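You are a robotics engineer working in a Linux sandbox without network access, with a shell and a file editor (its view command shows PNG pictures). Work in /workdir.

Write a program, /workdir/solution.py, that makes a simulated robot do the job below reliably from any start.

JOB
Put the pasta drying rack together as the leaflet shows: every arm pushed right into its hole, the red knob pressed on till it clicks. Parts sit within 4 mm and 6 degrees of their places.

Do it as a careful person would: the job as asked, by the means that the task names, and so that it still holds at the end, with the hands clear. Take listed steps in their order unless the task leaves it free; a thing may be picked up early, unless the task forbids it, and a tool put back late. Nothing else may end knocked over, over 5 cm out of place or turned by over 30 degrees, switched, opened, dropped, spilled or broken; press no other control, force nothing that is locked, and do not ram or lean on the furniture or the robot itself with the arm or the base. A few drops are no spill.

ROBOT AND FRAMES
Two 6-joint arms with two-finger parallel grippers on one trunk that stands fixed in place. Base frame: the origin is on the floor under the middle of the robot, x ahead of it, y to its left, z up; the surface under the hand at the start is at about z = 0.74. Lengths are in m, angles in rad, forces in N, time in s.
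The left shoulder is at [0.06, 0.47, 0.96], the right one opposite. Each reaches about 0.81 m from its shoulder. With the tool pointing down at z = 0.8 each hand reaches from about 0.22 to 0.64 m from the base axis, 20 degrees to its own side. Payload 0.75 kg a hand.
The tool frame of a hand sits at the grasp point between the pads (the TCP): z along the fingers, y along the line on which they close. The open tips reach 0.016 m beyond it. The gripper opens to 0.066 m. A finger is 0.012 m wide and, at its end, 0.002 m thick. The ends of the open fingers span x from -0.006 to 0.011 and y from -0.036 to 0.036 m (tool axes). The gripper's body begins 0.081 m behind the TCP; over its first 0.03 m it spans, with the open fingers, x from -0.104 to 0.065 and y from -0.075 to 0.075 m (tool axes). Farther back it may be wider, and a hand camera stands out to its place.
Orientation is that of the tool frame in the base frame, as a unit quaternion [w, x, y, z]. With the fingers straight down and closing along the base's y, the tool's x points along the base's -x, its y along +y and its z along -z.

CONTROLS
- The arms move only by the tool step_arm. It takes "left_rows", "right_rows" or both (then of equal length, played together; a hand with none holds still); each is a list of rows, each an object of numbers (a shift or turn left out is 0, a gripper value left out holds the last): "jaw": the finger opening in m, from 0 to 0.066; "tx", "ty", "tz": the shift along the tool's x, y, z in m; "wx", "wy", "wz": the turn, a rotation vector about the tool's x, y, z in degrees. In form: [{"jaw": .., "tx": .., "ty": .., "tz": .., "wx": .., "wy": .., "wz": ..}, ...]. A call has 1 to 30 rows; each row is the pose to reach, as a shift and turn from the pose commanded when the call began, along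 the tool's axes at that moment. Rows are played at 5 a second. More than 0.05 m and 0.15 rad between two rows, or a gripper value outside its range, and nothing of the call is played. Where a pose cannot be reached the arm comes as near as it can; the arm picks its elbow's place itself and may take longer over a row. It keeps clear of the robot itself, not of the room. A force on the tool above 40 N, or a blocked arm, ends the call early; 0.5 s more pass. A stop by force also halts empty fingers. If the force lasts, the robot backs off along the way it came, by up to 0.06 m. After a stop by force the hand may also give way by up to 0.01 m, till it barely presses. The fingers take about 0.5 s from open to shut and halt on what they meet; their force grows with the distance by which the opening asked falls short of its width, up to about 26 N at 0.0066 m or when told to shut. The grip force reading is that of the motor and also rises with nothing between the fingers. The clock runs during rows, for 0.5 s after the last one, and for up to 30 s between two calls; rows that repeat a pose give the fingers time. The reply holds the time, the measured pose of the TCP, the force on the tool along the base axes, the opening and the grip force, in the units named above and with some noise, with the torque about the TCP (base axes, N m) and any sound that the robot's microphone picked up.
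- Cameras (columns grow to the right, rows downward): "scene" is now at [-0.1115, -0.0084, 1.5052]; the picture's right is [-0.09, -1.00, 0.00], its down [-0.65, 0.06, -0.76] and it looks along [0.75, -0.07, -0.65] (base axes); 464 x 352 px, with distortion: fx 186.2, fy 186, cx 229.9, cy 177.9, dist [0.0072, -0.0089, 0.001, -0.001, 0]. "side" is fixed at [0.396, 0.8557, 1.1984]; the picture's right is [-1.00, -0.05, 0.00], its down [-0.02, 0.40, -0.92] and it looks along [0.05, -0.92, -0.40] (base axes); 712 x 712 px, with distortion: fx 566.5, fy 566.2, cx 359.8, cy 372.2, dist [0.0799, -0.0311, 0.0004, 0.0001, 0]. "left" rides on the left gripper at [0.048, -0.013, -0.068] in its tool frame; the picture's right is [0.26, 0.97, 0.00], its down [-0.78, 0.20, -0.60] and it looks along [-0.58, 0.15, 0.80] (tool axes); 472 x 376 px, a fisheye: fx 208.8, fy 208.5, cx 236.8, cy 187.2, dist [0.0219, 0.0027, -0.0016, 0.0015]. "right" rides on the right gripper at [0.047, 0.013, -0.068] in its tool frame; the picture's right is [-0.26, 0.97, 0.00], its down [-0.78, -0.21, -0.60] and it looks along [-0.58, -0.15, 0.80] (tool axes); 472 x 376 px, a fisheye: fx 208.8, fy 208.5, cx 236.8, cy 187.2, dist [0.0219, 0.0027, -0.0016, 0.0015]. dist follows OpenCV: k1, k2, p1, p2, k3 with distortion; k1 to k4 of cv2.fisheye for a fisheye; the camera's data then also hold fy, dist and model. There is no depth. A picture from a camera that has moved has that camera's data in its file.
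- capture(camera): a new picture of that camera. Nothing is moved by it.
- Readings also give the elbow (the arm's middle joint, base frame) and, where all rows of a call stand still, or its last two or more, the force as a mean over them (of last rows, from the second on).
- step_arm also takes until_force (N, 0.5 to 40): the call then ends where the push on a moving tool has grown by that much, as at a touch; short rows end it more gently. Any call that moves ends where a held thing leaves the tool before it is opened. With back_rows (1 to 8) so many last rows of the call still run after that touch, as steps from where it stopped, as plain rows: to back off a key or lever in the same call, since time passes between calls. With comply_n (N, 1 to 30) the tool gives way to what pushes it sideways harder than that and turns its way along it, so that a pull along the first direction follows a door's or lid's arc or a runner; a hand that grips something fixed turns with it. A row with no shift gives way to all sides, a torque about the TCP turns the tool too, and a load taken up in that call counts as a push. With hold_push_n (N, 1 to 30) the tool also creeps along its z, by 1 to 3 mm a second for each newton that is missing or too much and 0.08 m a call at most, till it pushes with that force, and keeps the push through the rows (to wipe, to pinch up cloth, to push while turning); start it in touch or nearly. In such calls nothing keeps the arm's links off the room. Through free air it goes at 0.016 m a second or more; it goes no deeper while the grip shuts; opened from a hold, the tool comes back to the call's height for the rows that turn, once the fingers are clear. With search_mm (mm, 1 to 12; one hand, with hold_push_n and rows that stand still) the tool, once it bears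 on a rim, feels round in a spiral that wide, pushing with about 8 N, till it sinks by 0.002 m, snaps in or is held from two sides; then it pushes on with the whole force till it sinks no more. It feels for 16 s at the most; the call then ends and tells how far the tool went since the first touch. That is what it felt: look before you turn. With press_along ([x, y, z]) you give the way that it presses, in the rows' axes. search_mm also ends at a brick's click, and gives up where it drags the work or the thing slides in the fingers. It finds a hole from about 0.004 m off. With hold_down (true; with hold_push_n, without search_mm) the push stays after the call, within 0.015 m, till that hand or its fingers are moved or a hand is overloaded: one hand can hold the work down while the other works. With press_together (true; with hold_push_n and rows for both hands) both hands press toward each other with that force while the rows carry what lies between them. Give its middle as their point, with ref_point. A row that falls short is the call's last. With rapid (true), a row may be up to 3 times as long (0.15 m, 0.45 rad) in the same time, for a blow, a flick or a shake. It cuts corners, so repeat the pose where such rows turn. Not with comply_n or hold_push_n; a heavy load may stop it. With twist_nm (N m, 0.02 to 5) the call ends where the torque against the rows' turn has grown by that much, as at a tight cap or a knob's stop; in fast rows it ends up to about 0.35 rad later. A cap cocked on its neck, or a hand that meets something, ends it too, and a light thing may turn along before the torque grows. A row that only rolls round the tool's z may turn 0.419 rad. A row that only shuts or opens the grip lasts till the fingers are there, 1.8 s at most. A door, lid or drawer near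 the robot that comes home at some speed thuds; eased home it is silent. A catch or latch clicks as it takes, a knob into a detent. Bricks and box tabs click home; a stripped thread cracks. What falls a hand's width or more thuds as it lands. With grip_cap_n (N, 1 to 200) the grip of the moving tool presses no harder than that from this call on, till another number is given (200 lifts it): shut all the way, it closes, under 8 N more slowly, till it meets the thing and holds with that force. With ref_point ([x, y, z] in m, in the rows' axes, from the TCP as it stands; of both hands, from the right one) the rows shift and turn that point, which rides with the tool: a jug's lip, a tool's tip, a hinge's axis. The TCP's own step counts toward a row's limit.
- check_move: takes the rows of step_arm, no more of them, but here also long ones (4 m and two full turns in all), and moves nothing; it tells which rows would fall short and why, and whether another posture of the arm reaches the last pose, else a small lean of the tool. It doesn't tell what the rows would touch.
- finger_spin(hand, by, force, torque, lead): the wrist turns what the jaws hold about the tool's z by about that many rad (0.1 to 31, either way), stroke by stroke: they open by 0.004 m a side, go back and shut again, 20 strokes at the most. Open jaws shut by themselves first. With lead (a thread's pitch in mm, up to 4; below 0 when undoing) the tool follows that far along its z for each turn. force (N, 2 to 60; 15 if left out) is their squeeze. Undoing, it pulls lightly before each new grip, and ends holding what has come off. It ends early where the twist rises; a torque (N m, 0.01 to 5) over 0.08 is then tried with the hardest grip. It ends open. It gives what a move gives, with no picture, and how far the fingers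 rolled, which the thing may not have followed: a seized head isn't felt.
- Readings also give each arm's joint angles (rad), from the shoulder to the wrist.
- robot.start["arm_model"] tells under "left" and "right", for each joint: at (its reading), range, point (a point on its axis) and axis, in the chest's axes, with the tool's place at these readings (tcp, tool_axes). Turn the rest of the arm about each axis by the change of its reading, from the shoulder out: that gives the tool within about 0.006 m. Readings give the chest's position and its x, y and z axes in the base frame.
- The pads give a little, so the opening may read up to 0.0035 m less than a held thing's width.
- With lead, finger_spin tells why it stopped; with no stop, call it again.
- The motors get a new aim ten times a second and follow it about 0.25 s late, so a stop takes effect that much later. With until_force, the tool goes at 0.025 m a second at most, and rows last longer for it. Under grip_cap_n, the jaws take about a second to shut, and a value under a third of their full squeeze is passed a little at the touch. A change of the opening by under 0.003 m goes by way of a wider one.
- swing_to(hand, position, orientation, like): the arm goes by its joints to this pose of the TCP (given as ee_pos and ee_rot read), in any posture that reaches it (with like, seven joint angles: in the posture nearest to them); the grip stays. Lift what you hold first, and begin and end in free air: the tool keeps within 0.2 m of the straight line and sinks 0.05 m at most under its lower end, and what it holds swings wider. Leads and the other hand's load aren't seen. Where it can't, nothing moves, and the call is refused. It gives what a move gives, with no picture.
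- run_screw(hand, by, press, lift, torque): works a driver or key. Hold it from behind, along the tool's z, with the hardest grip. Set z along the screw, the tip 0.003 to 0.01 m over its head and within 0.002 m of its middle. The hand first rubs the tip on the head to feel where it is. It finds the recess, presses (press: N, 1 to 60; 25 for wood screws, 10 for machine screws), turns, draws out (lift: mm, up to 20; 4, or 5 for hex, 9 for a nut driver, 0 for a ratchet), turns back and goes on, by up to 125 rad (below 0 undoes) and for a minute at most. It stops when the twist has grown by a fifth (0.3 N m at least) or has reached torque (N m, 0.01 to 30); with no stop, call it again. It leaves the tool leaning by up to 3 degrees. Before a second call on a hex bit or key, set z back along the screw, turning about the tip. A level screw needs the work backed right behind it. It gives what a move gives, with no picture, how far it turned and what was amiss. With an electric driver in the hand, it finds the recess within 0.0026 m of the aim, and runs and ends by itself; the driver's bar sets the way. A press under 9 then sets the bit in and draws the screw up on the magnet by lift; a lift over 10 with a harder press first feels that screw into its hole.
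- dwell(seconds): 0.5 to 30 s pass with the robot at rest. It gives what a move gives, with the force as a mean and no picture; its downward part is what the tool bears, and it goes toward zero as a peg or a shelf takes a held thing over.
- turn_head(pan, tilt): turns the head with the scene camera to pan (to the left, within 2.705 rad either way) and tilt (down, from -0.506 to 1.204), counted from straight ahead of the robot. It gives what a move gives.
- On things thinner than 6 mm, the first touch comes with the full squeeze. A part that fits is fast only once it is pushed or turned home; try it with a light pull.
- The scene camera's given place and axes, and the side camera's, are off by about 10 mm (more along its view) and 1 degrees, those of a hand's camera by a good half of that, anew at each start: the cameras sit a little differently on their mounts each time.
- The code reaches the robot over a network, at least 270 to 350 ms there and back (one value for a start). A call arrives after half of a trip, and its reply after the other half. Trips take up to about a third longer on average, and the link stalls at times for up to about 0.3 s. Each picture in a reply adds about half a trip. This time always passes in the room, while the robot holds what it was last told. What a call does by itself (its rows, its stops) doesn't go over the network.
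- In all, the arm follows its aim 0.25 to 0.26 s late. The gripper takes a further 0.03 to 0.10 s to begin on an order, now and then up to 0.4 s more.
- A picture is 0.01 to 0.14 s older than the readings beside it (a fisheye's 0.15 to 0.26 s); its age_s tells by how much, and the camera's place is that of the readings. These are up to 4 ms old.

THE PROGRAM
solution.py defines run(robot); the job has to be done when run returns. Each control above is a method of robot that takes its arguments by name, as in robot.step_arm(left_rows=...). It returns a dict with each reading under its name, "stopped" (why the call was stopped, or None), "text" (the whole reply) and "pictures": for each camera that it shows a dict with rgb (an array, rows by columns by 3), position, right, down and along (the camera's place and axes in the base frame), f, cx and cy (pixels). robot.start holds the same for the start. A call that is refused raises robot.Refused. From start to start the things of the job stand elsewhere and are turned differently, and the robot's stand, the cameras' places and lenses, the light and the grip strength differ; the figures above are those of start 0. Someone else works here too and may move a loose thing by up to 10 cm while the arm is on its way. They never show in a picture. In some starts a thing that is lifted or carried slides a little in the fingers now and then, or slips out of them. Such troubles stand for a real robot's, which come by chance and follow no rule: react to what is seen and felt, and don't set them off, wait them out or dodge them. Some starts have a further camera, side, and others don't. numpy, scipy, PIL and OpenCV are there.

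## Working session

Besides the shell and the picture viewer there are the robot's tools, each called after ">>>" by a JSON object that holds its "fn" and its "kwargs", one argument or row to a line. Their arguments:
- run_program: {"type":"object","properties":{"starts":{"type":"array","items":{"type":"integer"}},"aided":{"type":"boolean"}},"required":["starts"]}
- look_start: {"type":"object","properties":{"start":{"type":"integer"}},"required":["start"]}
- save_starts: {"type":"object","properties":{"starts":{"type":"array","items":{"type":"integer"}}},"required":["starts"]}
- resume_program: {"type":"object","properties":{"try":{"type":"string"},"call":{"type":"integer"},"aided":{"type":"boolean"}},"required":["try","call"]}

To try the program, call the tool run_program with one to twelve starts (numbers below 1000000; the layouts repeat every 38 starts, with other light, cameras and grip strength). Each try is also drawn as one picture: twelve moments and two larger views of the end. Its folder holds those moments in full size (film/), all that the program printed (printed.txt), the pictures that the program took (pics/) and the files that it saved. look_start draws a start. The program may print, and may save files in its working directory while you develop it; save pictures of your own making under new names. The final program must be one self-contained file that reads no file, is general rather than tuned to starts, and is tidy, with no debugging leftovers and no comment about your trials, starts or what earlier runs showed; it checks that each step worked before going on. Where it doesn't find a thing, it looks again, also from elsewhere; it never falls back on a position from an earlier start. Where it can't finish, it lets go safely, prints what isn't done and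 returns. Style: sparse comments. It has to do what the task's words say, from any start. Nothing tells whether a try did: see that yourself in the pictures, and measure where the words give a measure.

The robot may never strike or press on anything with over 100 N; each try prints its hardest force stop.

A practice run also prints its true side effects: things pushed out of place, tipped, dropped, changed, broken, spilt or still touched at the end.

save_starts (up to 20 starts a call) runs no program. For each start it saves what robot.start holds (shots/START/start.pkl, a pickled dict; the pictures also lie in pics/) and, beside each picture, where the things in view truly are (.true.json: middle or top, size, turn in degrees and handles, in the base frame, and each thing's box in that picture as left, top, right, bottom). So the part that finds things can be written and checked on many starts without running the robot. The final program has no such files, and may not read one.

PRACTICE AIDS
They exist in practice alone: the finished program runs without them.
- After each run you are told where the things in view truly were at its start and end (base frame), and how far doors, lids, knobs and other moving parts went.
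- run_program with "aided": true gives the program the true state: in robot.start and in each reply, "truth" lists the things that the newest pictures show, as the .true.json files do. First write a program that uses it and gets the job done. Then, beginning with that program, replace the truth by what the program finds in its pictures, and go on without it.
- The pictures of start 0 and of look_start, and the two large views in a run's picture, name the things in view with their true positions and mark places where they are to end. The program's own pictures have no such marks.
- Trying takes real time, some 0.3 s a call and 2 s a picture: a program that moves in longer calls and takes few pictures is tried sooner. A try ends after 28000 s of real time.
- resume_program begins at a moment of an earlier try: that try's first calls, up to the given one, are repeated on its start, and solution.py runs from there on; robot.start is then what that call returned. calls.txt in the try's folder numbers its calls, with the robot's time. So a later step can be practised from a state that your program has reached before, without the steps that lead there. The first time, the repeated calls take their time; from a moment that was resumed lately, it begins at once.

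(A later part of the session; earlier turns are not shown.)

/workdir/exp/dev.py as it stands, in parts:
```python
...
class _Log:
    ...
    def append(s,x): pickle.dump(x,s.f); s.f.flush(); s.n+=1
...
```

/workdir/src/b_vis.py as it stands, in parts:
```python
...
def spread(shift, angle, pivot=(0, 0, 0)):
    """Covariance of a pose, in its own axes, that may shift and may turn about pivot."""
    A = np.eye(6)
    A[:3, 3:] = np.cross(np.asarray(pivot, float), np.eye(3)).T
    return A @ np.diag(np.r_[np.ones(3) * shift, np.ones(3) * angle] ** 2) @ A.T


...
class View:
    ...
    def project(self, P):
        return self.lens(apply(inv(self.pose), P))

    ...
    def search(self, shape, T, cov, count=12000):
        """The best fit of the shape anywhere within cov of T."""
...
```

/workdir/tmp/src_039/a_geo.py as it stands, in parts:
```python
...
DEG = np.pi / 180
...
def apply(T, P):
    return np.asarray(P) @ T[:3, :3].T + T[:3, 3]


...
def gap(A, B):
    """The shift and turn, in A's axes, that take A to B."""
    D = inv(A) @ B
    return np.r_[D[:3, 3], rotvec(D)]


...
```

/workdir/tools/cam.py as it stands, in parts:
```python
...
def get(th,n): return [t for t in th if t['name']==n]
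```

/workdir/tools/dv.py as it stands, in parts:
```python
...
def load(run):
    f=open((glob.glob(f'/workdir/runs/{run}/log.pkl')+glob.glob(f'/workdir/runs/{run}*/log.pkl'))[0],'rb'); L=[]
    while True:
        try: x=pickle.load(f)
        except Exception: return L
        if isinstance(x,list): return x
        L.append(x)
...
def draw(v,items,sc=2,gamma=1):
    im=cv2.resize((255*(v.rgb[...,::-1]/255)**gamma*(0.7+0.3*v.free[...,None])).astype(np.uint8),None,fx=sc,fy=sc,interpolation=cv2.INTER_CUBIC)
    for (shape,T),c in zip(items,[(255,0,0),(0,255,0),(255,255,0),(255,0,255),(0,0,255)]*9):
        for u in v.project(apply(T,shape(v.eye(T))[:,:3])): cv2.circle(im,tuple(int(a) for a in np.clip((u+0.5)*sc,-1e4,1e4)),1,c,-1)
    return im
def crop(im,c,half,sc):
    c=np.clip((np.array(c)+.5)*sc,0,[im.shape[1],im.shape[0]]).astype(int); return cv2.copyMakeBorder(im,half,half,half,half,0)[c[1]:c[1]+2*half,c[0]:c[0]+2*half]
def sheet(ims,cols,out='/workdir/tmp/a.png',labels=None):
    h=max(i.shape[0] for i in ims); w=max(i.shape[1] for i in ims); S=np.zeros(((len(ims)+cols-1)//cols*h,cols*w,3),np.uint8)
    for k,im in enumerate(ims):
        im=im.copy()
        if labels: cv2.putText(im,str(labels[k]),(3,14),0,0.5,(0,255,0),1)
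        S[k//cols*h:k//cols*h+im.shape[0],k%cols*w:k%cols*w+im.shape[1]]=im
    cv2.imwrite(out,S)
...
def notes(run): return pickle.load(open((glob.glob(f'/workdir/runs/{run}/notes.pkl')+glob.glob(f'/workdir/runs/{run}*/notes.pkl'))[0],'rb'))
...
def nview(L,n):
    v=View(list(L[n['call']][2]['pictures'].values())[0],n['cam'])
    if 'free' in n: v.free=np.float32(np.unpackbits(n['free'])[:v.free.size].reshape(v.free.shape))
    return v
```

```bash
cd /workdir && sed -n 251,500p src/g_job.py; cat src/z_run.py exp/dev.py exp/short.py
```

```text
        for _ in range(4):
            options = holes()
            cost, q = self.entries(arm, part, inv(arm.held), options)
            k = cost.argmin()
            if cost[k] > 50:
                raise Stuck(f"the {part.name} can't be brought to its hole like this")
            H = options[k][1]
            if seen is not None and norm(gap(H, before)[:3]) < 0.015 and norm(gap(H, before)[3:]) < 0.3:
                break
            before, hand = H, arm.forward(q[k, 0])
            target = apply(H, -Z * 0.025) + Z * 0.02 if part is DOWEL else H[:3, 3]
            self.watch(watcher, target, heading(hand[:3, 2]) + side * arm.flip[1] * -1, elevation, distance,
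                       np.vstack(arm.body(q[k], arm.width, arm.load)))
            site, seen = see(watcher)
        arm.travel(q[k, 0])
        return watcher, site, seen, inv(site) @ H

    def see_foot(self, arm, learn=False):
        view = arm.look()
        fit = locate(view, foot_shape, self.foot, view.doubt(self.foot, 0.02, 0.07), "foot", True)
        foot = view.upright(fit.pose, FOOT_TOP)
        if learn:
            shift = foot[:3, 3] - self.foot[:3, 3]
            self.skew = self.skew + shift
            self.bodies = {name: balls + np.r_[shift, 0] for name, balls in self.bodies.items()}
            self.slabs = [(frame(shift) @ T, half) for T, half in self.slabs]
        self.foot = foot
        return foot, fit.pose

    def work_place(self):
        """The place for the foot that suits both arms best, with a clear way to it and room to turn."""
        start, boards = self.foot[:3, 3], self.slabs[1:]
        places = lattice(np.arange(0.38, 0.6, 0.01), np.arange(-0.14, 0.15, 0.01), [FOOT_TOP])
        ways = start + (places - start)[:, None] * np.linspace(0.3, 1, 8)[:, None]
        room = [norm((np.abs(apply(inv(T), ways)[..., :2]) - half).clip(0), axis=2) for T, half in boards]
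        room += [norm(ways[..., :2] - ball[:2], axis=2) - 0.02 for name, balls in self.bodies.items() for ball in balls[[0, -1]]]
        room = np.min(room + [np.ones(ways.shape[:2])], 0) - 0.106
        cost = norm(places[:, :2] - [0.455, 0], axis=1) + 10 * (0.02 - room).clip(0).max(1) + 0.6 * (0.08 - room[:, -1]).clip(0)
        return places[cost.argmin()]

    def draw_foot(self):
        """Slides the foot, by the fingertips in its socket, to where both hands can work at it."""
        self.survey()
        shift = self.work_place() - self.foot[:3, 3]
        if norm(shift) < 0.04:
            return
        choices = []
        for arm, pitch, swerve in itertools.product(self.arms, (75, 65, 55), (0, -25, 25, -50, 50)):
            R = aim(heading(self.foot[:3, 3] - arm.shoulder) + swerve * DEG, pitch * DEG)
            T = frame(self.foot[:3, 3] - Z * 0.009, R) @ frame([-PAD[0], 0, -0.016])
            q, ease = arm.ease([[frame(s) @ T for s in (Z * 0.06, Z * 0, shift / 2, shift, shift + Z * 0.04)]])
            room = self.room(arm, q[0] - 0.04 * np.eye(6)[1], 0, ignore=("other arm",)).min()
            choices.append((0.01 * (abs(swerve) - pitch) - 2 * ease[0] + 60 * max(0.01 - room, 0) + 100 * (ease[0] < 0.04), arm, T))
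        cost, arm, T = min(choices, key=lambda choice: choice[0])
        if cost > 50:
            return
        G = inv(self.foot) @ T
        arm.travel(arm.inverse(frame(Z * 0.06) @ T)[0][0, 0], OPEN)
        T = self.see_foot(arm)[1] @ G
        arm.grip(0)
        arm.slide(frame(Z * 0.02) @ T)
        arm.settle(frame(Z * 0.018) @ T, 0.002)
        arm.slide(T, step=0.005, free=False)
        arm.slide(frame(shift + unit(shift) * 0.008) @ T, step=0.005, free=False)
        arm.slide(frame(-unit(shift) * 0.003) @ arm.pose, frame(Z * 0.05) @ arm.pose, free=False)
        arm.grip(OPEN)

    def sockets(self):
        """The four ways the post fits the foot; those that face the first hole to a hand cost least."""
        return [(0.4 * min(abs(wrap(heading((self.foot @ Q)[:, 0]) - way)) for way in FACING.values()), self.foot @ Q @ DOWN)
                for Q in QUARTERS]

    def set_post(self):
        self.survey()
        arm = self.holder() or self.fetch_any(POST, self.sockets())
        watcher, site, seen, hole = self.bring(arm, self.sockets, self.see_foot, 100 * DEG, 35 * DEG, 0.165)
        joint = Joint(arm, watcher, foot_shape, site, seen, hole)
        joint.drive(joint.enter())
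        self.let_go(arm, POST)
        self.note_rack(site @ hole @ DOWN @ SEAT)
        view, seat = watcher.look(), joint.seen @ hole @ DOWN @ SEAT
        x = gap(seat, locate(view, self.rack_shape, seat, spread(0.005, 0.04), "post", True).pose)
        if abs(x[2]) > 0.004 or norm(x[:2]) > 0.007:
            self.rack = None
            raise Trouble("the post isn't down in the foot")

    def turn_rack(self, angle):
        """Turns the rack by the top of its post, by as much of the angle as one stroke allows."""
        options, tracks, centre = [], [], frame(self.rack[:3, 3])
        for share, (rank, pitch), way in itertools.product((1, 0.7, 0.5, 0.3), enumerate((50, 40, 60)), np.arange(24) * 15 * DEG):
            G, stroke = frame(Z * (0.231 if self.count > 6 else 0.224), aim(way, pitch * DEG)) @ frame(-PAD), angle * share + np.sign(angle) * 5 * DEG
            track = [self.rack @ turn(Z * a) @ G for a in np.linspace(0, stroke, 9)]
            tracks.append([frame(Z * 0.02) @ track[0] @ frame(-Z * 0.06)] + track + [track[-1] @ frame(-Z * 0.05)])
            options.append((2 * (1 - share) + 0.1 * rank, G, stroke))
        choices = []
        for arm in (arm for arm in self.arms if not arm.part):
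            q, ease = arm.ease(tracks)
            choices += [(options[k][0] - 2 * ease[k] + 0.1 * np.abs(q[k, :, 3]).max(), arm, q[k, 0], *options[k][1:])
                        for k in np.flatnonzero(ease > 0.1)]
        if not choices:
            raise Trouble("the rack is out of reach")
        _, arm, q, G, stroke = min(choices, key=lambda choice: choice[0])
        arm.travel(q, OPEN)
        T = self.see_rack(arm)
        arm.slide(T @ G @ frame(-Z * 0.035))
        self.close_on(arm, POST, self.rack_shape, T, G)
        start, centre = arm.pose, frame(apply(arm.pose, PAD))
        try:
            arm.slide(*[centre @ turn(Z * a) @ inv(centre) @ start for a in np.linspace(0, stroke, 30)[1:]], free=False)
        finally:
            made = rotvec(arm.pose @ inv(start))[2]
            self.note_rack(self.rack @ turn(Z * np.sign(made) * max(abs(made) - 4 * DEG, 0)))
            self.let_go(arm, POST)
        self.see_rack(arm, 0.12)

    def needed_turn(self, arm, i):
        """How far to turn the rack so that the arm can work at hole i."""
        G = next(grasps(DOWEL, Spot("", frame(R=aim(0, 0)), 1)))[2]
        off = wrap(FACING[arm.side] - heading(-(self.rack @ HOLES[i])[:, 2]))
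        angles = np.r_[0, off + np.arange(-40, 41, 5) * DEG]
        ease = arm.ease([entry(DOWEL, self.rack @ turn(Z * a) @ HOLES[i], G) for a in angles])[1]
        if abs(off) < 28 * DEG and ease[0] > 0.1:
            return 0
        near = np.minimum(np.minimum(ease[1:-2], ease[2:-1]), ease[3:])
        return angles[2:-1][np.argmax(near - 0.25 * np.abs(angles[2:-1] - off))]

    def face(self, arm, i):
        for _ in range(6):
            angle = self.needed_turn(arm, i)
            if not angle:
                return
            self.turn_rack(angle)
            self.park()
        raise Trouble("the rack wouldn't turn")

    def fetch_dowel(self, i):
        options = []
        for arm in self.arms:
            angle = self.needed_turn(arm, i)
            holes = [(0, self.rack @ turn(Z * angle) @ HOLES[i])]
            for spot in self.spots[DOWEL]:
                tried = sum(norm(spot.pose[:3, 3] - p) < 0.025 for p in self.empty)
                options.append((self.plan(arm, DOWEL, spot, holes)[0] + abs(angle) + 3 * tried, arm, spot))
        cost, arm, spot = min(options, key=lambda option: option[0], default=(100, None, None))
        if cost > 50:
            raise Unseen("no arm was found within reach")
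        self.face(arm, i)
        self.fetch(arm, DOWEL, spot, [(0, self.rack @ HOLES[i])])
        return arm

    def gauge(self, view, rack, i):
        """How deep arm i sits in its hole; None if it doesn't show."""
        H, cov = rack @ HOLES[i], spread([0.001, 0.001, 0.002], 0.025, Z * 0.05)
        fit = best_fit(view.refine(DOWEL.sunk_shape, H @ frame(Z * (d - DOWEL_HALF)), cov) for d in np.arange(0.003, 0.034, 0.003))
        return (apply(inv(H) @ fit.pose, Z * DOWEL_HALF)[2], fit.pose) if fit.share > 0.45 else (None, None)

    def set_dowel(self, i):
        self.survey()
        arm = self.holder() or self.fetch_dowel(i)

        def see(watcher):
            seen = self.see_rack(watcher)
            return self.rack, seen

        watcher, site, seen, hole = self.bring(arm, lambda: [(0, self.rack @ HOLES[i])], see, 80 * DEG, 8 * DEG, 0.15)
        joint = Joint(arm, watcher, lambda eye: rack_shape(eye, i), site, seen, hole)
        joint.stroke(joint.enter())
        self.count = i + 1
        self.note_rack(self.rack)
        self.let_go(arm, DOWEL)
        for eye in (watcher, arm):
            view = eye.look()
            fit = locate(view, self.rack_shape, self.rack, view.doubt(self.rack, 0.005, 0.04), "rack", True)
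            self.gauge(view, fit.pose, i)
            if eye is watcher:
                self.note_rack(view.upright(fit.pose, FOOT_TOP - TENON_LENGTH))

    def crowns(self):
        return [(0, self.rack @ frame(Z * POST_LENGTH) @ turn(Z * a) @ DOWN) for a in np.arange(24) * 15 * DEG]

    def set_knob(self):
        self.survey()
        arm = self.holder() or self.fetch_any(KNOB, self.crowns())

        def see(watcher):
            seen = self.see_rack(watcher)
            return self.rack, seen

        watcher, site, seen, hole = self.bring(arm, self.crowns, see, 105 * DEG, 15 * DEG, 0.145)
        joint, snaps = Joint(arm, watcher, self.rack_shape, site, seen, hole), self.snaps
        joint.enter()
        for force in (4, 8, 14, 22):
            if self.snaps == snaps:
                self.call("step_arm", **{arm.side + "_rows": [{}] * 10}, hold_push_n=force, press_along=(-arm.pose[2, :3]).tolist())
        arm.resync()
        self.let_go(arm, KNOB)
        if self.snaps == snaps:
            raise Trouble("the knob didn't click")

    # -------------------------------------------------------- carrying on after trouble

    def recover(self):
        for arm in self.arms:
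            if arm.part and arm.width < arm.part.width - 0.007:
                arm.part = None
            try:
                if not arm.part:
                    arm.grip(max(arm.width, 0.042))
                arm.slide(frame(Z * 0.03) @ arm.pose @ frame(-Z * 0.03))
            except Trouble:
                continue

    def attempt(self, step, *arguments):
        for left in range(5, -1, -1):
            try:
                return step(*arguments)
            except Trouble:
                if not left:
                    raise
                self.recover()

    def assemble(self):
        self.attempt(self.prepare)
        self.attempt(self.register)
        self.attempt(self.draw_foot)
        self.attempt(self.set_post)
        for i in range(8):
            self.attempt(self.set_dowel, i)
        self.attempt(self.set_knob)
        self.attempt(self.park)


def run(robot):
    Job(robot).assemble()
import pickle,time,traceback,sys
np.set_printoptions(precision=4, suppress=True, linewidth=200)
class _Log:
    n=0; f=open('log.pkl','wb')
    def append(s,x): pickle.dump(x,s.f); s.f.flush(); s.n+=1
    def __len__(s): return s.n
SPENT={}; LOG=_Log(); NOTES=[]; DEV=open('dev.txt','w'); T0=time.time(); ROB=[None]; JOB=[None]
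def say(*a): print('%4d'%(len(LOG)-1),*a,file=DEV,flush=True)
class Logged:
    def __init__(s,r):
        s._r=r; s.start=r.start; s.Refused=r.Refused; LOG.append(('start',{},r.start)); s.truth=r.start.get('truth') or []; ROB[0]=s; s.known={}; s.watch()
    def watch(s):
        for n in ('rack foot','rack post','top knob'):
            for t in s.thing(n):
                c=np.array(t['centre'])
                if n in s.known and norm(c-s.known[n])>0.02 and c[2]<0.88 and (n!='top knob' or c[2]<.78): say('MOVED',n,s.known[n],c,t['tilt'])
                s.known[n]=c
    def __getattr__(s,n):
        f=getattr(s._r,n)
        def g(**k):
            t0=time.time()
            try: o=f(**k); SPENT[n]=SPENT.get(n,0)+time.time()-t0
            except s.Refused as e: say("REFUSED",n,e); raise
            LOG.append((n,k,o))
            if o.get('pictures') and 'truth' in o: s.truth=o['truth']; s.watch()
            ex=[l for l in o['text'].split('\n') if not l.startswith(('t:','left_','right_','chest','head','taken','left joints allow','right joints allow','every row','stops so far'))]
            if ex: say('NOTE',n,ex)
            return o
        return g
    def thing(s,n): return [t for t in s.truth if t['name']==n]
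def mm(x): return (np.asarray(x)*np.repeat([1000,1/DEG],3)[:len(x)]).round(1)
def tr(n):
    return [(t['centre'],t['yaw'],t['tilt']) for t in ROB[0].thing(n) if n!='drying arm' or t['centre'][2]>.8]
def true_depths():
    r=ROB[0]; p=r.thing('rack post'); f=r.known.get('rack foot')
    if not p or f is None: return None
    c=np.array(p[0]['centre']); out={}
    for t in r.thing('drying arm'):
        d=np.array(t['centre'])
        if d[2]>.83:
            ax=c+(c-f)*[1,1,0]*(d[2]-c[2])/0.105; i=int(round((d[2]-0.8505)/0.01662)); out[i]=round(1000*(0.095-norm((d-ax)[:2])),1)
    return dict(sorted((k,float(v)) for k,v in out.items()))
def hook(cls,name,after=None,before=None):
    f=getattr(cls,name) if cls else globals()[name]
    def g(*a,**k):
        if before: before(*a,**k)
        o=f(*a,**k)
        if after: after(o,*a,**k)
        return o
    setattr(cls,name,g) if cls else globals().__setitem__(name,g)
_vi=View.__init__
def _init(s,*a,**k): _vi(s,*a,**k); s.call=len(LOG)-1
View.__init__=_init
def keep(view,shape,fit,tag): NOTES.append(dict(call=view.call,tag=tag,share=fit.share,T=fit.pose,cam=view.pose,uv=np.float32(view.project(apply(fit.pose,shape(view.eye(fit.pose))[:,:3])))))
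_loc=locate
def locate(view,shape,T,cov,what,wide=False):
    fit=view.search(shape,T,cov) if wide else view.follow(shape,T,cov)
    keep(view,shape,fit,what); NOTES[-1].update(prior=T,cov=cov,free=np.packbits(view.free>0.5))
    if wide or fit.share<0.6 or fit.surprise>6: say('   see',what,'%.2f %.0f'%(fit.share,fit.surprise),mm(gap(T,fit.pose)))
    class V:
        search=follow=staticmethod(lambda *a:fit)
    return _loc(V,shape,T,cov,what,wide)
hook(Joint,'compare',lambda o,s,v,a,b:say('     cmp %.2f %.2f'%(a.share,b.share),mm(gap(np.eye(4),o[0])),'sd',mm(np.sqrt(np.diag(o[1])))[:5],'read',mm(gap(np.eye(4),s.offset()))[:5]))
hook(Joint,'progress',lambda o,s:say('   progress',mm(np.array(o)),true_depths() if s.part is DOWEL else tr({POST:'rack post',KNOB:'top knob'}[s.part]),[t[2] for t in tr('rack post')]))
hook(Joint,'creep',lambda o,s,*a:say('      creep',mm(s.offset()[:3,3])))
hook(Job,'survey',lambda o,s:say('SURVEY t=%d real=%d'%(s.state['t'],time.time()-T0),'foot',s.foot[:2,3],tr('rack foot'),{p.name:len(v) for p,v in s.spots.items()},true_depths()))
hook(Job,'close_on',lambda o,s,arm,part,*a:say('  gripped',arm.side,part.name,arm.width,mm(gap(a[-1],inv(o)))))
hook(Job,'turn_rack',lambda o,s,a:say('  turned',s.rack[:2,3],'%.0f'%(heading(s.rack[:,0])/DEG),tr('rack post'),tr('rack foot')),lambda s,a:say('TURN %.0f'%(a/DEG),'%.0f'%(heading(s.rack[:,0])/DEG),tr('rack post')))
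hook(Job,'register',lambda o,s:say('  errors',[(a.error/DEG).round(1) for a in s.arms],s.skew))
hook(Job,'work_place',lambda o,s:say('  place',o))
hook(Job,'see_foot',lambda o,s,*a:say('    foot',o[0][:2,3],'%.0f'%(heading(o[0][:,0])/DEG),tr('rack foot')))
_ls=least_squares
def least_squares(*a,**k):
    f=_ls(*a,**k); say('  misfit max %.1f rms %.2f'%(np.abs(f.fun).max(),np.sqrt((f.fun**2).mean()))); return f
def _g(o,s,view,rack,i):
    say('  gauge',i,None if o[0] is None else '%.1f'%(1000*o[0]),true_depths())
    if o[0] is not None: keep(view,DOWEL.sunk_shape,Fit(o[1],0,1,0,0),'gauge')
hook(Job,'gauge',_g)
hook(Job,'recover',None,lambda s:(say('TROUBLE',repr(sys.exc_info()[1]),[(f.name,f.lineno) for f in traceback.extract_tb(sys.exc_info()[2])][1:])))
def _a(s,step,*a):
    JOB[0]=s; say('STEP',step.__name__,a)
    st={k:v for k,v in s.__dict__.items() if k in KEEP}; st['arms']=[{k:v for k,v in arm.__dict__.items() if k in('command','bias','error','mount','camera_fix')} for arm in s.arms]
    STATES[len(LOG)-1]=pickle.dumps((step.__name__,a,st))
STATES={}; KEEP=('skew','foot','rack','count','empty')
hook(Job,'attempt',None,_a)
def main(r): Job(r).assemble()
def run(robot):
    try: main(Logged(robot))
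    except Exception: say(traceback.format_exc()); print('CRASH',repr(sys.exc_info()[1]))
    finally:
        say('END real=%d'%(time.time()-T0),{k:int(v) for k,v in SPENT.items()}); pickle.dump(NOTES,open('notes.pkl','wb')); pickle.dump(STATES,open('states.pkl','wb'))
def main(r):
    j=Job(r); j.attempt(j.prepare); j.attempt(j.register); j.attempt(j.draw_foot); j.attempt(j.set_post)
    for i in range(2): j.attempt(j.set_dowel,i)
```

```bash
cd /workdir; cat tools/sm.py tools/nv.py tools/sub.py tools/dv.py tools/fake.py; ls runs | tail -30
```

```text
import sys,glob,re
pat=re.compile(sys.argv[2] if len(sys.argv)>2 else 'TROUBLE|NOTE|REFUSED|END|Error|MOVED top')
w=int(sys.argv[3]) if len(sys.argv)>3 else 200
for d in sorted(glob.glob(f'/workdir/runs/{sys.argv[1]}*'),key=lambda s:int(s.split('start')[-1])):
    print('==',d.split('/')[-1])
    for l in open(d+'/dev.txt'):
        if pat.search(l): print(re.sub(r' +',' ',l.rstrip().replace('[([','').replace(', 0)]','').replace('array','').replace('(the readings are from after the stop); the commanded pose is now the measured one',''))[:w])
# usage: nv.py RUN call[,call...] [half] [scale] : overlays of notes (fit: green/cyan, prior guess: red)
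exec(open('/workdir/tools/dv.py').read())
run=sys.argv[1]; L=load(run); N=notes(run); ims=[]; lab=[]
half=int(sys.argv[3]) if len(sys.argv)>3 else 0; sc=float(sys.argv[4]) if len(sys.argv)>4 else 2
for c in map(int,sys.argv[2].split(',')):
    pic=list(L[c][2]['pictures'].values())[0]
    im=cv2.resize(pic['rgb'][...,::-1].copy(),None,fx=sc,fy=sc,interpolation=cv2.INTER_CUBIC); ns=[n for n in N if n['call']==c]; cen=[]
    for n,col in zip(ns,[(255,0,0),(0,200,0),(0,0,255),(255,0,255),(255,255,0)]*9):
        for u in n['uv']: cv2.circle(im,tuple(int(a) for a in np.clip((u+0.5)*sc,-1e4,1e4)),1,col,-1)
        cen.append(np.median(n['uv'],0))
    if half: im=crop(im,np.mean(cen,0) if cen else (236,188),half,sc)
    ims.append(im); lab.append('%d %s '%(c,list(L[c][2]['pictures'])[0])+' '.join('%s %.2f'%(n['tag'],n['share']) for n in ns))
sheet(ims,int(sys.argv[5]) if len(sys.argv)>5 else 2,labels=lab)
def sub(f,a,b,n=1):
    f='/workdir/'+f; s=open(f).read(); assert s.count(a)>=1,(f,a); assert n==0 or s.count(a)==n,(f,a,s.count(a)); open(f,'w').write(s.replace(a,b))
def cut(f,a,b,new):
    f='/workdir/'+f; s=open(f).read(); i=s.index(a); j=len(s) if b is None else s.index(b,i+1); open(f,'w').write(s[:i]+new+s[j:])
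import sys,glob,pickle,json,time
sys.path.insert(0,'/workdir/tools')
for f in sorted(glob.glob('/workdir/src/[a-y]_*.py')): exec(compile(open(f).read(),f,'exec'))
np.set_printoptions(precision=4, suppress=True, linewidth=170)
import cam
def q2R(q): return Rotation.from_quat([q[1],q[2],q[3],q[0]]).as_matrix()
def tool(o,h): return frame(o[h+'_ee_pos'],q2R(o[h+'_ee_rot']))
def load(run):
    f=open((glob.glob(f'/workdir/runs/{run}/log.pkl')+glob.glob(f'/workdir/runs/{run}*/log.pkl'))[0],'rb'); L=[]
    while True:
        try: x=pickle.load(f)
        except Exception: return L
        if isinstance(x,list): return x
        L.append(x)
def shots(L,c):
    last=None
    for i,l in enumerate(L):
        n,o=l[0],l[2]
        if 'left_ee_pos' in o: last=o
        if n=='capture' and c in o['pictures']: yield i,o['pictures'][c],last,o.get('truth')
def draw(v,items,sc=2,gamma=1):
    im=cv2.resize((255*(v.rgb[...,::-1]/255)**gamma*(0.7+0.3*v.free[...,None])).astype(np.uint8),None,fx=sc,fy=sc,interpolation=cv2.INTER_CUBIC)
    for (shape,T),c in zip(items,[(255,0,0),(0,255,0),(255,255,0),(255,0,255),(0,0,255)]*9):
        for u in v.project(apply(T,shape(v.eye(T))[:,:3])): cv2.circle(im,tuple(int(a) for a in np.clip((u+0.5)*sc,-1e4,1e4)),1,c,-1)
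    return im
def crop(im,c,half,sc):
    c=np.clip((np.array(c)+.5)*sc,0,[im.shape[1],im.shape[0]]).astype(int); return cv2.copyMakeBorder(im,half,half,half,half,0)[c[1]:c[1]+2*half,c[0]:c[0]+2*half]
def sheet(ims,cols,out='/workdir/tmp/a.png',labels=None):
    h=max(i.shape[0] for i in ims); w=max(i.shape[1] for i in ims); S=np.zeros(((len(ims)+cols-1)//cols*h,cols*w,3),np.uint8)
    for k,im in enumerate(ims):
        im=im.copy()
        if labels: cv2.putText(im,str(labels[k]),(3,14),0,0.5,(0,255,0),1)
        S[k//cols*h:k//cols*h+im.shape[0],k%cols*w:k%cols*w+im.shape[1]]=im
    cv2.imwrite(out,S)
def bundle(items,mk,g0,gs,iters=6,scale=None,reaches=(2,2)):
    # items: [view,T,cov,prior,arg]; mk(g,arg)->shape ; shared parameters g
    g=np.array(g0,float); gs=np.array(gs,float); n=len(g)
    for it in range(iters):
        Hs=np.diag(gs**-2.); bs=(g0-g)/gs**2; sh=[]
        for I in items:
            v,T,cov,prior,arg=I; f=v.refine(mk(g,arg),T,cov,reaches,prior); I[1]=T=f.pose; sh.append(f.share); eye=v.eye(T)
            E=mk(g,arg)(eye); uv,nr,pol,J=v.linearise(T,E); off,w,seen=v.probe(uv,nr,pol,2); w=w/(1+(off/0.7)**2)**2
            try: Jg=np.stack([((mk(g+np.eye(n)[i]*1e-6,arg)(eye)[:,:3]-E[:,:3])*J[:,:3]).sum(1)/1e-6 for i in range(n)],1)
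            except ValueError: continue
            A=np.c_[Jg,J]; H=A.T@(A*w[:,None]); b=A.T@(w*off); H[n:,n:]+=inv(cov)*.5; b[n:]+=inv(cov)*.5@gap(T,prior)
            K=H[:n,n:]@inv(H[n:,n:]); Hs+=H[:n,:n]-K@H[n:,:n]; bs+=b[:n]-K@b[n:]
        g=g+np.linalg.solve(Hs,bs); print(it,'share %.3f'%np.mean(sh),(g*(1000 if scale is None else np.array(scale))).round(2))
    print('sd',(np.sqrt(np.diag(inv(Hs)))*0.3*(1000 if scale is None else np.array(scale))).round(2))
    return g
def notes(run): return pickle.load(open((glob.glob(f'/workdir/runs/{run}/notes.pkl')+glob.glob(f'/workdir/runs/{run}*/notes.pkl'))[0],'rb'))
def noteview(L,n):
    c=[k for k in L[n['call']][2]['pictures']][0]; v=View(L[n['call']][2]['pictures'][c],n.get('cam'))
    if 'tool' in n:
        v=v.without(finger_hulls(n['tool'],n['width']))
    return v
def commands(L,upto):
    cmd={s:tool(L[0][2],s) for s in ('left','right')}
    for n,k,o in L[:upto+1]:
        if n=='swing_to': cmd[k['hand']]=frame(k['position'],q2R(k['orientation']))
        for s in cmd:
            if n=='step_arm' and s+'_rows' in k:
                x=k[s+'_rows'][-1]; cmd[s]=cmd[s]@twist(np.array([x.get(a,0) for a in ('tx','ty','tz','wx','wy','wz')])*np.repeat([1,DEG],3))
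    return cmd
def nview(L,n):
    v=View(list(L[n['call']][2]['pictures'].values())[0],n['cam'])
    if 'free' in n: v.free=np.float32(np.unpackbits(n['free'])[:v.free.size].reshape(v.free.shape))
    return v
exec(open('/workdir/tools/dv.py').read())
def job_at(run,call):
    """Job with the state saved at the last STEP before call; pictures come from the log at call."""
    L=load(run); S=pickle.load(open(glob.glob(f'/workdir/runs/{run}/states.pkl')[0],'rb'))
    class R: start=[l[2] for l in L[:call+1] if 'left_ee_pos' in l[2]][-1]; Refused=Exception
    j=Job(R()); name,a,st=pickle.loads(S[max(k for k in S if k<=call)])
    for arm,d in zip(j.arms,st.pop('arms')): arm.__dict__.update(d)
    j.__dict__.update(st); j.park=lambda:None; j.picture=lambda c:L[call][2]['pictures'][c]; j.L=L
    return j
038_start19
038_start2
038_start23
038_start29
038_start30
038_start36
038_start4
039_start1
039_start13
039_start16
039_start2
039_start21
039_start23
039_start25
039_start29
039_start3
039_start31
040_start38
040_start39
040_start40
040_start41
040_start42
040_start43
040_start44
040_start45
040_start46
040_start47
040_start48
040_start49
041_start39
```

```bash
cd /workdir && python - <<'E'
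import glob,re
for d in sorted(glob.glob('runs/040_*')):
    out=[];cur=None
    for l in open(d+'/dev.txt'):
        m=re.search(r'STEP set_dowel \((\d)',l)
        if m: cur=int(m.group(1)); out.append('\n  %d:'%cur); continue
        if 'STEP set_knob' in l: cur=None
        if cur is None: continue
        m=re.search(r'progress \[\s*([-\d.]+)\s+([-\d.]+)\s*\] (\{.*\}|None)',l)
        if m:
            t=eval(m.group(3)) or {}
            out.append(' %.0f/%.0f(%s)'%(float(m.group(1)),float(m.group(2)),'%.0f'%t[cur] if cur in t else '-'))
        m=re.search(r'gauge \d (\S+) (\{.*\}|None)',l)
        if m:
            t=eval(m.group(2)) or {}
            out.append(' g%s(%s)'%(m.group(1),t.get(cur)))
        if 'TROUBLE' in l: out.append(' T')
    if d[-2:] in('40','42','45','46','48','47'): print(d,''.join(out))
E
```

```text
runs/040_start40 
  0: 7/0(8) 30/3(29) 39/2(29) g24.6(29.0) g26.8(29.0)
  1: 6/0(6) 30/4(29) 30/8(29) 30/13(29) g27.3(27.9) g31.1(27.9)
  2: 6/-0(6) 12/-0(11) 29/4(29) 29/8(29) 29/14(29) g28.4(28.7) g29.7(28.7)
  3: 6/3(5) 11/2(12) 30/6(28) 30/10(29) 31/15(29) g29.4(28.9) g28.7(28.9)
  4: 7/1(8) 29/6(30) 34/6(30) 39/6(30) g28.9(28.7) g29.2(28.7)
  5: 4/4(4) 4/7(4) 9/-0(8) 30/3(29) 31/7(28) 35/8(30) 41/9(28) g30.9(28.6) g29.5(28.6)
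  6: 2/5(3) 8/1(9) 29/4(29) 29/6(30) 29/10(28) 28/16(29) g27.2(28.2) g29.4(28.2)
  7: 8/0(9) 23/10(17) 34/10(22) 41/9(27) g30.8(28.8) g29.2(28.8)
runs/040_start42 
  0: 6/2(6) 13/-0(13) 32/2(29) 36/3(28) g30.4(28.9) gNone(28.9)
  1: 8/0(8) 30/5(29) 34/5(28) 40/5(30) g27.7(28.5) g30.0(28.5)
  2: 9/-0(8) 29/2(29) 32/4(29) 37/4(29) g29.9(29.2) g27.2(29.2)
  3: 3/6(3) 12/3(12) 29/7(28) 35/8(29) 40/8(28) g30.5(28.4) g30.5(28.4)
  4: 9/-0(9) 30/3(29) 32/6(29) 37/6(28) g29.8(28.5) g28.5(28.5)
  5: 8/0(8) 29/6(29) 33/8(29) 34/13(29) g29.3(29.2) g28.2(29.2)
  6: 8/2(8) 29/6(28) 29/12(29) 29/17(29) g26.4(27.7) g29.9(27.7)
  7: 2/6(4) 4/3(4) 5/7(4) 3/8(4) 8/8(9) 32/12(23) 38/12(29) g29.3(28.8) g28.5(28.8)
runs/040_start45 
  0: 8/0(8) 30/3(29) 35/4(29) g27.8(29.3) g27.2(29.3)
  1: 5/2(5) 12/0(11) 26/6(22) 27/11(22) 28/15(24) g24.1(24.0) g24.1(24.0)
  2: 9/0(10) 29/4(29) 35/4(30) g32.0(29.2) g28.4(29.2)
  3: 10/-0(10) 29/4(29) 33/5(29) 39/6(28) g30.2(29.5) g29.4(29.5)
  4: 6/2(5) 13/0(14) 27/6(25) 34/6(29) 42/6(29) g25.3(28.1) g28.5(28.1)
  5: 10/0(10) 31/3(29) 31/8(29) 31/15(28) g30.1(28.8) g29.6(28.8)
  6: 4/4(4) 13/0(13) 29/5(28) 34/6(28) 35/9(28) 35/15(28) g28.1(28.8) g29.0(28.8)
  7: 9/0(10) 29/4(29) 31/9(28) 37/9(28) g27.8(29.6) g28.7(29.6)
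runs/040_start46 
  0: 7/0(8) 29/3(29) 33/4(28) 38/4(28) g30.0(28.9) g29.6(28.9)
  1: 7/0(7) 29/4(29) 34/4(29) 40/5(28) g28.0(28.5) g31.0(28.5)
  2: 3/4(4) 12/0(12) 23/8(24) 24/16(25) 26/23(26) 27/29(28) 28/36(29) g27.0(29.6) g29.5(29.6)
  3: 8/0(9) 28/5(29) 32/6(30) 38/7(30) g29.8(30.0) g29.5(30.0)
  4: 4/4(3) 13/0(12) 32/1(29) 32/6(29) 32/12(28) g25.3(28.6) g28.9(28.6)
  5: 10/-0(10) 29/4(29) 32/7(28) 36/7(29) g32.6(28.7) g29.6(28.7)
  6: 9/-0(9) 29/4(29) 32/7(28) 37/7(28) g28.9(28.9) g29.8(28.9)
  7: T T T T T
runs/040_start47 
  0: 8/-0(8) 29/3(28) 35/3(29) 41/4(29) g30.1(28.7) g28.8(28.7)
  1: 5/2(6) 10/2(11) 30/4(29) 34/5(30) 40/6(28) g31.9(28.6) g29.7(28.6)
  2: 8/1(9) 30/4(29) 37/5(30) g29.1(28.8) g29.9(28.8)
  3: 7/-0(8) 29/3(29) 33/5(30) 37/6(28) g29.2(28.9) g24.7(28.9)
  4: 9/0(8) 29/6(29) 34/6(29) 34/10(29) 34/14(29) g30.9(29.1) gNone(29.1)
  5: 6/2(6) 7/5(12) 31/7(28) 35/8(29) g30.3(29.0) g28.1(29.0)
  6: 6/2(8) 29/6(29) 35/6(30) g33.0(28.4) g30.2(28.4)
  7: 6/1(6) 29/5(28) 30/8(30) 36/9(28) g27.5(29.5) g29.6(29.5)
runs/040_start48 
  0: 4/3(5) 12/-0(12) 30/3(29) 33/3(28) 40/3(28) g27.2(28.5) g29.3(28.5)
  1: 7/-0(7) 33/3(28) 33/6(29) 33/11(29) g30.2(28.4) g28.8(28.4)
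  2: 7/-0(7) 29/4(29) 33/4(29) 40/4(29) g27.5(28.5) g28.6(28.5)
  3: 9/-0(8) 29/3(28) 32/5(29) 37/6(29) g30.2(29.2) g29.1(29.2)
  4: 8/-0(8) 31/4(30) 33/5(29) 38/5(29) g30.5(28.6) g29.0(28.6)
  5: 6/3(5) 12/2(12) 23/10(23) 24/19(25) 28/24(30) g27.6(27.9) g29.4(27.9)
  6: 8/0(8) 27/6(25) 32/7(28) 38/7(28) g30.6(29.5) g27.9(29.5)
  7: 9/0(9) 29/5(29) 29/10(27) 28/16(28) g24.2(29.2) g27.9(29.2)
```

```bash
cd /workdir && for s in 40 42 45 46 47 48; do grep SURVEY runs/040_start$s/dev.txt | tail -1 | sed 's/.*} {/{/'; done; python - <<'E'
exec(open('/workdir/tools/dv.py').read())
import re
for s in (45,46,48,40):
    L=load('040_start%d'%s)
    out=[]
    for i,(n,k,o) in enumerate(L):
        if n=='step_arm' and k.get('grip_cap_n')==1:
            h='left' if 'left_rows' in k else 'right'
            out.append('%d%s:%.1f/%.1f'%(i,h[0],o[h+'_grasp_force'],o[h+'_width']*1000))
    print(s,' '.join(out))
E
grep -n "progress" runs/040_start45/dev.txt | sed -n 8,14p
```

```text
{0: 28.3, 1: 28.2, 2: 28.6, 3: 27.6, 4: 28.8, 5: 29.2, 6: 28.3, 7: 28.8}
{0: 28.9, 1: 27.9, 2: 28.3, 3: 29.2, 4: 27.9, 5: 29.2, 6: 28.5, 7: 28.8}
{0: 28.2, 1: 24.3, 2: 29.0, 3: 28.3, 4: 28.8, 5: 28.8, 6: 28.8, 7: 29.6}
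{0: 28.3, 1: 28.8, 2: 28.2, 3: 29.3, 4: 28.9, 5: 27.5, 6: 28.9}
{0: 28.2, 1: 28.4, 2: 28.8, 3: 28.5, 4: 28.6, 5: 28.5, 6: 27.8, 7: 29.5}
{0: 28.4, 1: 28.3, 2: 29.2, 3: 27.3, 4: 28.4, 5: 28.9, 6: 27.0, 7: 29.2}
45 136l:2.6/10.9 139l:1.9/10.9 212r:2.0/11.5 215r:11.3/9.5 218r:11.2/9.5 306l:2.4/11.5 309l:1.7/11.5 384r:3.0/9.8 387r:1.3/9.5 390r:1.0/9.1 459l:2.2/11.5 462l:2.1/11.5 465l:2.5/11.5 513r:2.1/10.9 516r:9.7/9.1 519r:9.7/9.1 609l:2.9/11.5 612l:3.0/11.5 615l:8.0/9.8 618l:8.5/9.5 667r:2.0/9.1 670r:2.2/9.1 673r:1.7/9.1
46 137r:3.7/9.1 140r:2.7/9.1 143r:2.0/8.8 215l:3.4/8.8 218l:3.3/8.8 221l:1.5/8.3 294r:19.9/7.5 297r:20.4/7.5 300r:19.6/7.5 303r:19.7/7.5 306r:19.5/7.5 377l:3.6/9.1 380l:3.9/8.8 383l:1.8/8.6 437r:3.4/11.4 440r:18.3/8.6 443r:18.0/8.6 517l:3.4/9.1 520l:3.5/9.1 523l:2.3/8.8 615l:3.3/8.6 618l:3.4/8.6 621l:2.1/8.3
48 156r:3.0/8.8 159r:2.7/8.5 162r:2.0/8.2 233l:3.7/11.6 236l:18.8/9.2 239l:18.6/8.8 315r:3.9/8.8 318r:2.4/8.8 321r:1.3/8.5 393l:2.7/8.8 396l:4.1/8.8 399l:2.0/8.8 472r:3.8/8.8 475r:1.6/8.5 478r:0.4/8.5 551l:22.7/8.2 554l:22.9/8.2 557l:22.5/8.2 628r:3.3/8.8 631r:1.3/8.5 634r:1.4/8.2 702l:15.1/8.2 705l:15.6/8.2 708l:14.5/8.2
40 184l:3.4/11.4 187l:3.1/11.6 259r:18.2/8.6 262r:18.0/8.6 265r:18.0/8.6 354l:11.6/8.6 357l:12.0/8.6 360l:11.8/8.6 434r:3.8/10.6 437r:16.1/8.4 440r:16.1/8.4 510l:3.3/9.0 513l:2.5/8.8 516l:1.6/8.4 598r:3.3/9.0 601r:3.4/9.0 604r:2.5/8.8 607r:2.3/8.8 691l:15.0/8.4 694l:15.3/8.4 697l:15.2/8.4 700l:14.5/8.4 778r:3.7/9.0 781r:1.1/8.4 784r:0.7/8.4
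108: 211    progress [11.6  0.2] {0: 29.1, 1: 11.0} [0]
109: 214    progress [26.4  5.6] {0: 28.6, 1: 22.0} [3]
110: 217    progress [26.8 10.9] {0: 28.5, 1: 22.0} [3]
111: 220    progress [28.4 15.2] {0: 28.5, 1: 24.0} [3]
142: 305    progress [9.2 0.1] {0: 28.9, 1: 25.1, 2: 9.5} [0]
143: 308    progress [28.6  3.7] {0: 29.2, 1: 24.1, 2: 29.0} [2]
144: 311    progress [35.2  4. ] {0: 29.0, 1: 23.5, 2: 29.7} [2]
```

```bash
cd /workdir && python - <<'E'
exec(open('/workdir/tools/dv.py').read())
for s in (40,42,45,47,48):
    L=load('040_start%d'%s)
    out=[];on=0
    for i,(n,k,o) in enumerate(L):
        if n=='step_arm' and 'grip_cap_n' in k:
            h='left' if 'left_rows' in k else 'right'
            if k['grip_cap_n']==4 and o[h+'_width']>0.02: on=3
            if on: out.append('%d%s cap%d:%.1f/%.1f'%(i,h[0],k['grip_cap_n'],o[h+'_grasp_force'],o[h+'_width']*1000)); on-=1
    print(s,' '.join(out))
E
awk '/STEP set_knob/,0' runs/040_start47/dev.txt | cut -c1-170 | head -30
```

```text
40 811r cap4:6.7/33.8 813r cap200:31.4/33.0 835r cap200:0.2/42.0
42 740r cap4:4.7/34.0 742r cap200:25.6/33.3 767r cap200:0.0/42.2
45 701r cap4:2.6/34.3 703r cap200:18.2/33.3 729r cap200:0.0/42.3
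47 667r cap4:5.1/33.9 669r cap200:24.5/33.3 674l cap200:0.0/65.8
48 734r cap4:4.0/34.0 736r cap200:30.3/33.0 741l cap200:0.1/66.0
 652 STEP set_knob ()
 657 SURVEY t=915 real=859 foot [0.456 0.056] [([0.452, 0.064, 0.753], 129.0, 0)] {'arm': 0, 'knob': 1, 'post': 0} {0: 28.2, 1: 28.4, 2: 28.8, 3: 28.5, 4: 28.6, 5: 28.5, 
 660    see knob 0.81 1 [-14.2  -4.    6.2   0.4  -0.1  -0.4]
 662    see knob 0.84 0 [-0.2  0.1  1.3  0.  -1.6  0. ]
 667   gripped right knob 0.0339 [-0.7 -0.  -0.  -0.3 -0.4  0.2]
 671    see held knob 0.87 0 [-0.2 -0.2  0.8 -0.3 -1.4 -0. ]
 679    see held knob 0.43 1 [ 1.1 -0.5 -1.  -1.3 -3.8 -0. ]
 679 TROUBLE Unseen("the held knob wasn't seen where it should be") [('set_knob', 1529), ('enter', 1050), ('measure', 1008), ('felt', 962), ('locate', 1632), ('locate', 9
 687 SURVEY t=959 real=896 foot [0.456 0.056] [([0.452, 0.064, 0.753], 129.0, 0)] {'arm': 0, 'knob': 0, 'post': 0} {0: 28.2, 1: 28.4, 2: 28.8, 3: 28.5, 4: 28.6, 5: 28.5, 
 693    see held knob 0.43 1 [-1.  -0.6 -2.6 -1.   3.2  0. ]
 693 TROUBLE Unseen("the held knob wasn't seen where it should be") [('set_knob', 1529), ('enter', 1050), ('measure', 1008), ('felt', 962), ('locate', 1632), ('locate', 9
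 701 SURVEY t=981 real=915 foot [0.456 0.056] [([0.452, 0.064, 0.753], 129.0, 0)] {'arm': 0, 'knob': 0, 'post': 0} {0: 28.2, 1: 28.4, 2: 28.8, 3: 28.5, 4: 28.6, 5: 28.5, 
 707    see held knob 0.40 1 [-0.9 -1.8 -2.4 -1.2  2.9 -0.1]
 707 TROUBLE Unseen("the held knob wasn't seen where it should be") [('set_knob', 1529), ('enter', 1050), ('measure', 1008), ('felt', 962), ('locate', 1632), ('locate', 9
 715 SURVEY t=1002 real=934 foot [0.456 0.056] [([0.452, 0.064, 0.753], 129.0, 0)] {'arm': 0, 'knob': 0, 'post': 0} {0: 28.2, 1: 28.4, 2: 28.8, 3: 28.5, 4: 28.6, 5: 28.5,
 721    see held knob 0.38 2 [-1.2 -2.  -2.4 -1.8  1.5 -0.1]
 721 TROUBLE Unseen("the held knob wasn't seen where it should be") [('set_knob', 1529), ('enter', 1050), ('measure', 1008), ('felt', 962), ('locate', 1632), ('locate', 9
 729 SURVEY t=1024 real=953 foot [0.456 0.056] [([0.452, 0.064, 0.753], 129.0, 0)] {'arm': 0, 'knob': 0, 'post': 0} {0: 28.2, 1: 28.4, 2: 28.8, 3: 28.5, 4: 28.6, 5: 28.5,
 735    see held knob 0.40 0 [ 0.1  0.1 -2.3 -0.7 -2.5 -0. ]
 735 TROUBLE Unseen("the held knob wasn't seen where it should be") [('set_knob', 1529), ('enter', 1050), ('measure', 1008), ('felt', 962), ('locate', 1632), ('locate', 9
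 743 SURVEY t=1045 real=972 foot [0.452 0.068] [([0.452, 0.064, 0.753], 129.0, 0)] {'arm': 0, 'knob': 0, 'post': 0} {0: 28.2, 1: 28.4, 2: 28.8, 3: 28.5, 4: 28.6, 5: 28.5,
 749    see held knob 0.44 2 [-5.7 -1.  -2.5 -1.9  7.1  0.1]
 749 Traceback (most recent call last):
  File "solution.py", line 1658, in run
    try: main(Logged(robot))
         ~~~~^^^^^^^^^^^^^^^
  File "solution.py", line 1656, in main
    def main(r): Job(r).assemble()
                 ~~~~~~~~~~~~~~~^^
  File "solution.py", line 1567, in assemble
```

```bash
cd /workdir && python - <<'E'
exec(open('/workdir/tools/dv.py').read())
L=load('040_start47'); N=notes('040_start47')
ims=[];lab=[]
for n in N:
    if n['tag']=='held knob' and n['call'] in(671,679,693,707):
        v=nview(L,n)
        f=v.search(knob_shape,n['prior'],spread(0.005,[0.2,0.2,0.01],Z*0.028))
        print(n['call'],'%.2f'%f.share,gap(n['prior'],f.pose)*np.repeat([1000,1/DEG],3),[ (t['centre'],t['tilt']) for t in L[n['call']][2]['truth'] if t['name']=='top knob'])
        ims.append(crop(draw(v,[(knob_shape,f.pose)],2),v.project(apply(f.pose,Z*.025)),220,2)); lab.append(n['call'])
sheet(ims,4,labels=lab)
E
```

```text
671 0.87 [-0.1511 -0.1932  0.8456 -0.3399 -1.426  -0.0002] [([0.64, -0.173, 0.825], 1)]
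679 0.85 [-0.0082 -3.6557 -0.9276 -8.47   -0.6406  0.0004] [([0.446, 0.069, 1.041], 9)]
693 0.85 [  0.0149  -4.9231  -1.9658 -11.6254  -0.67     0.0008] [([0.446, 0.071, 1.04], 12)]
707 0.82 [ -0.2206  -4.9156  -1.9592 -11.6175  -0.5669   0.0042] [([0.447, 0.071, 1.042], 12)]
```

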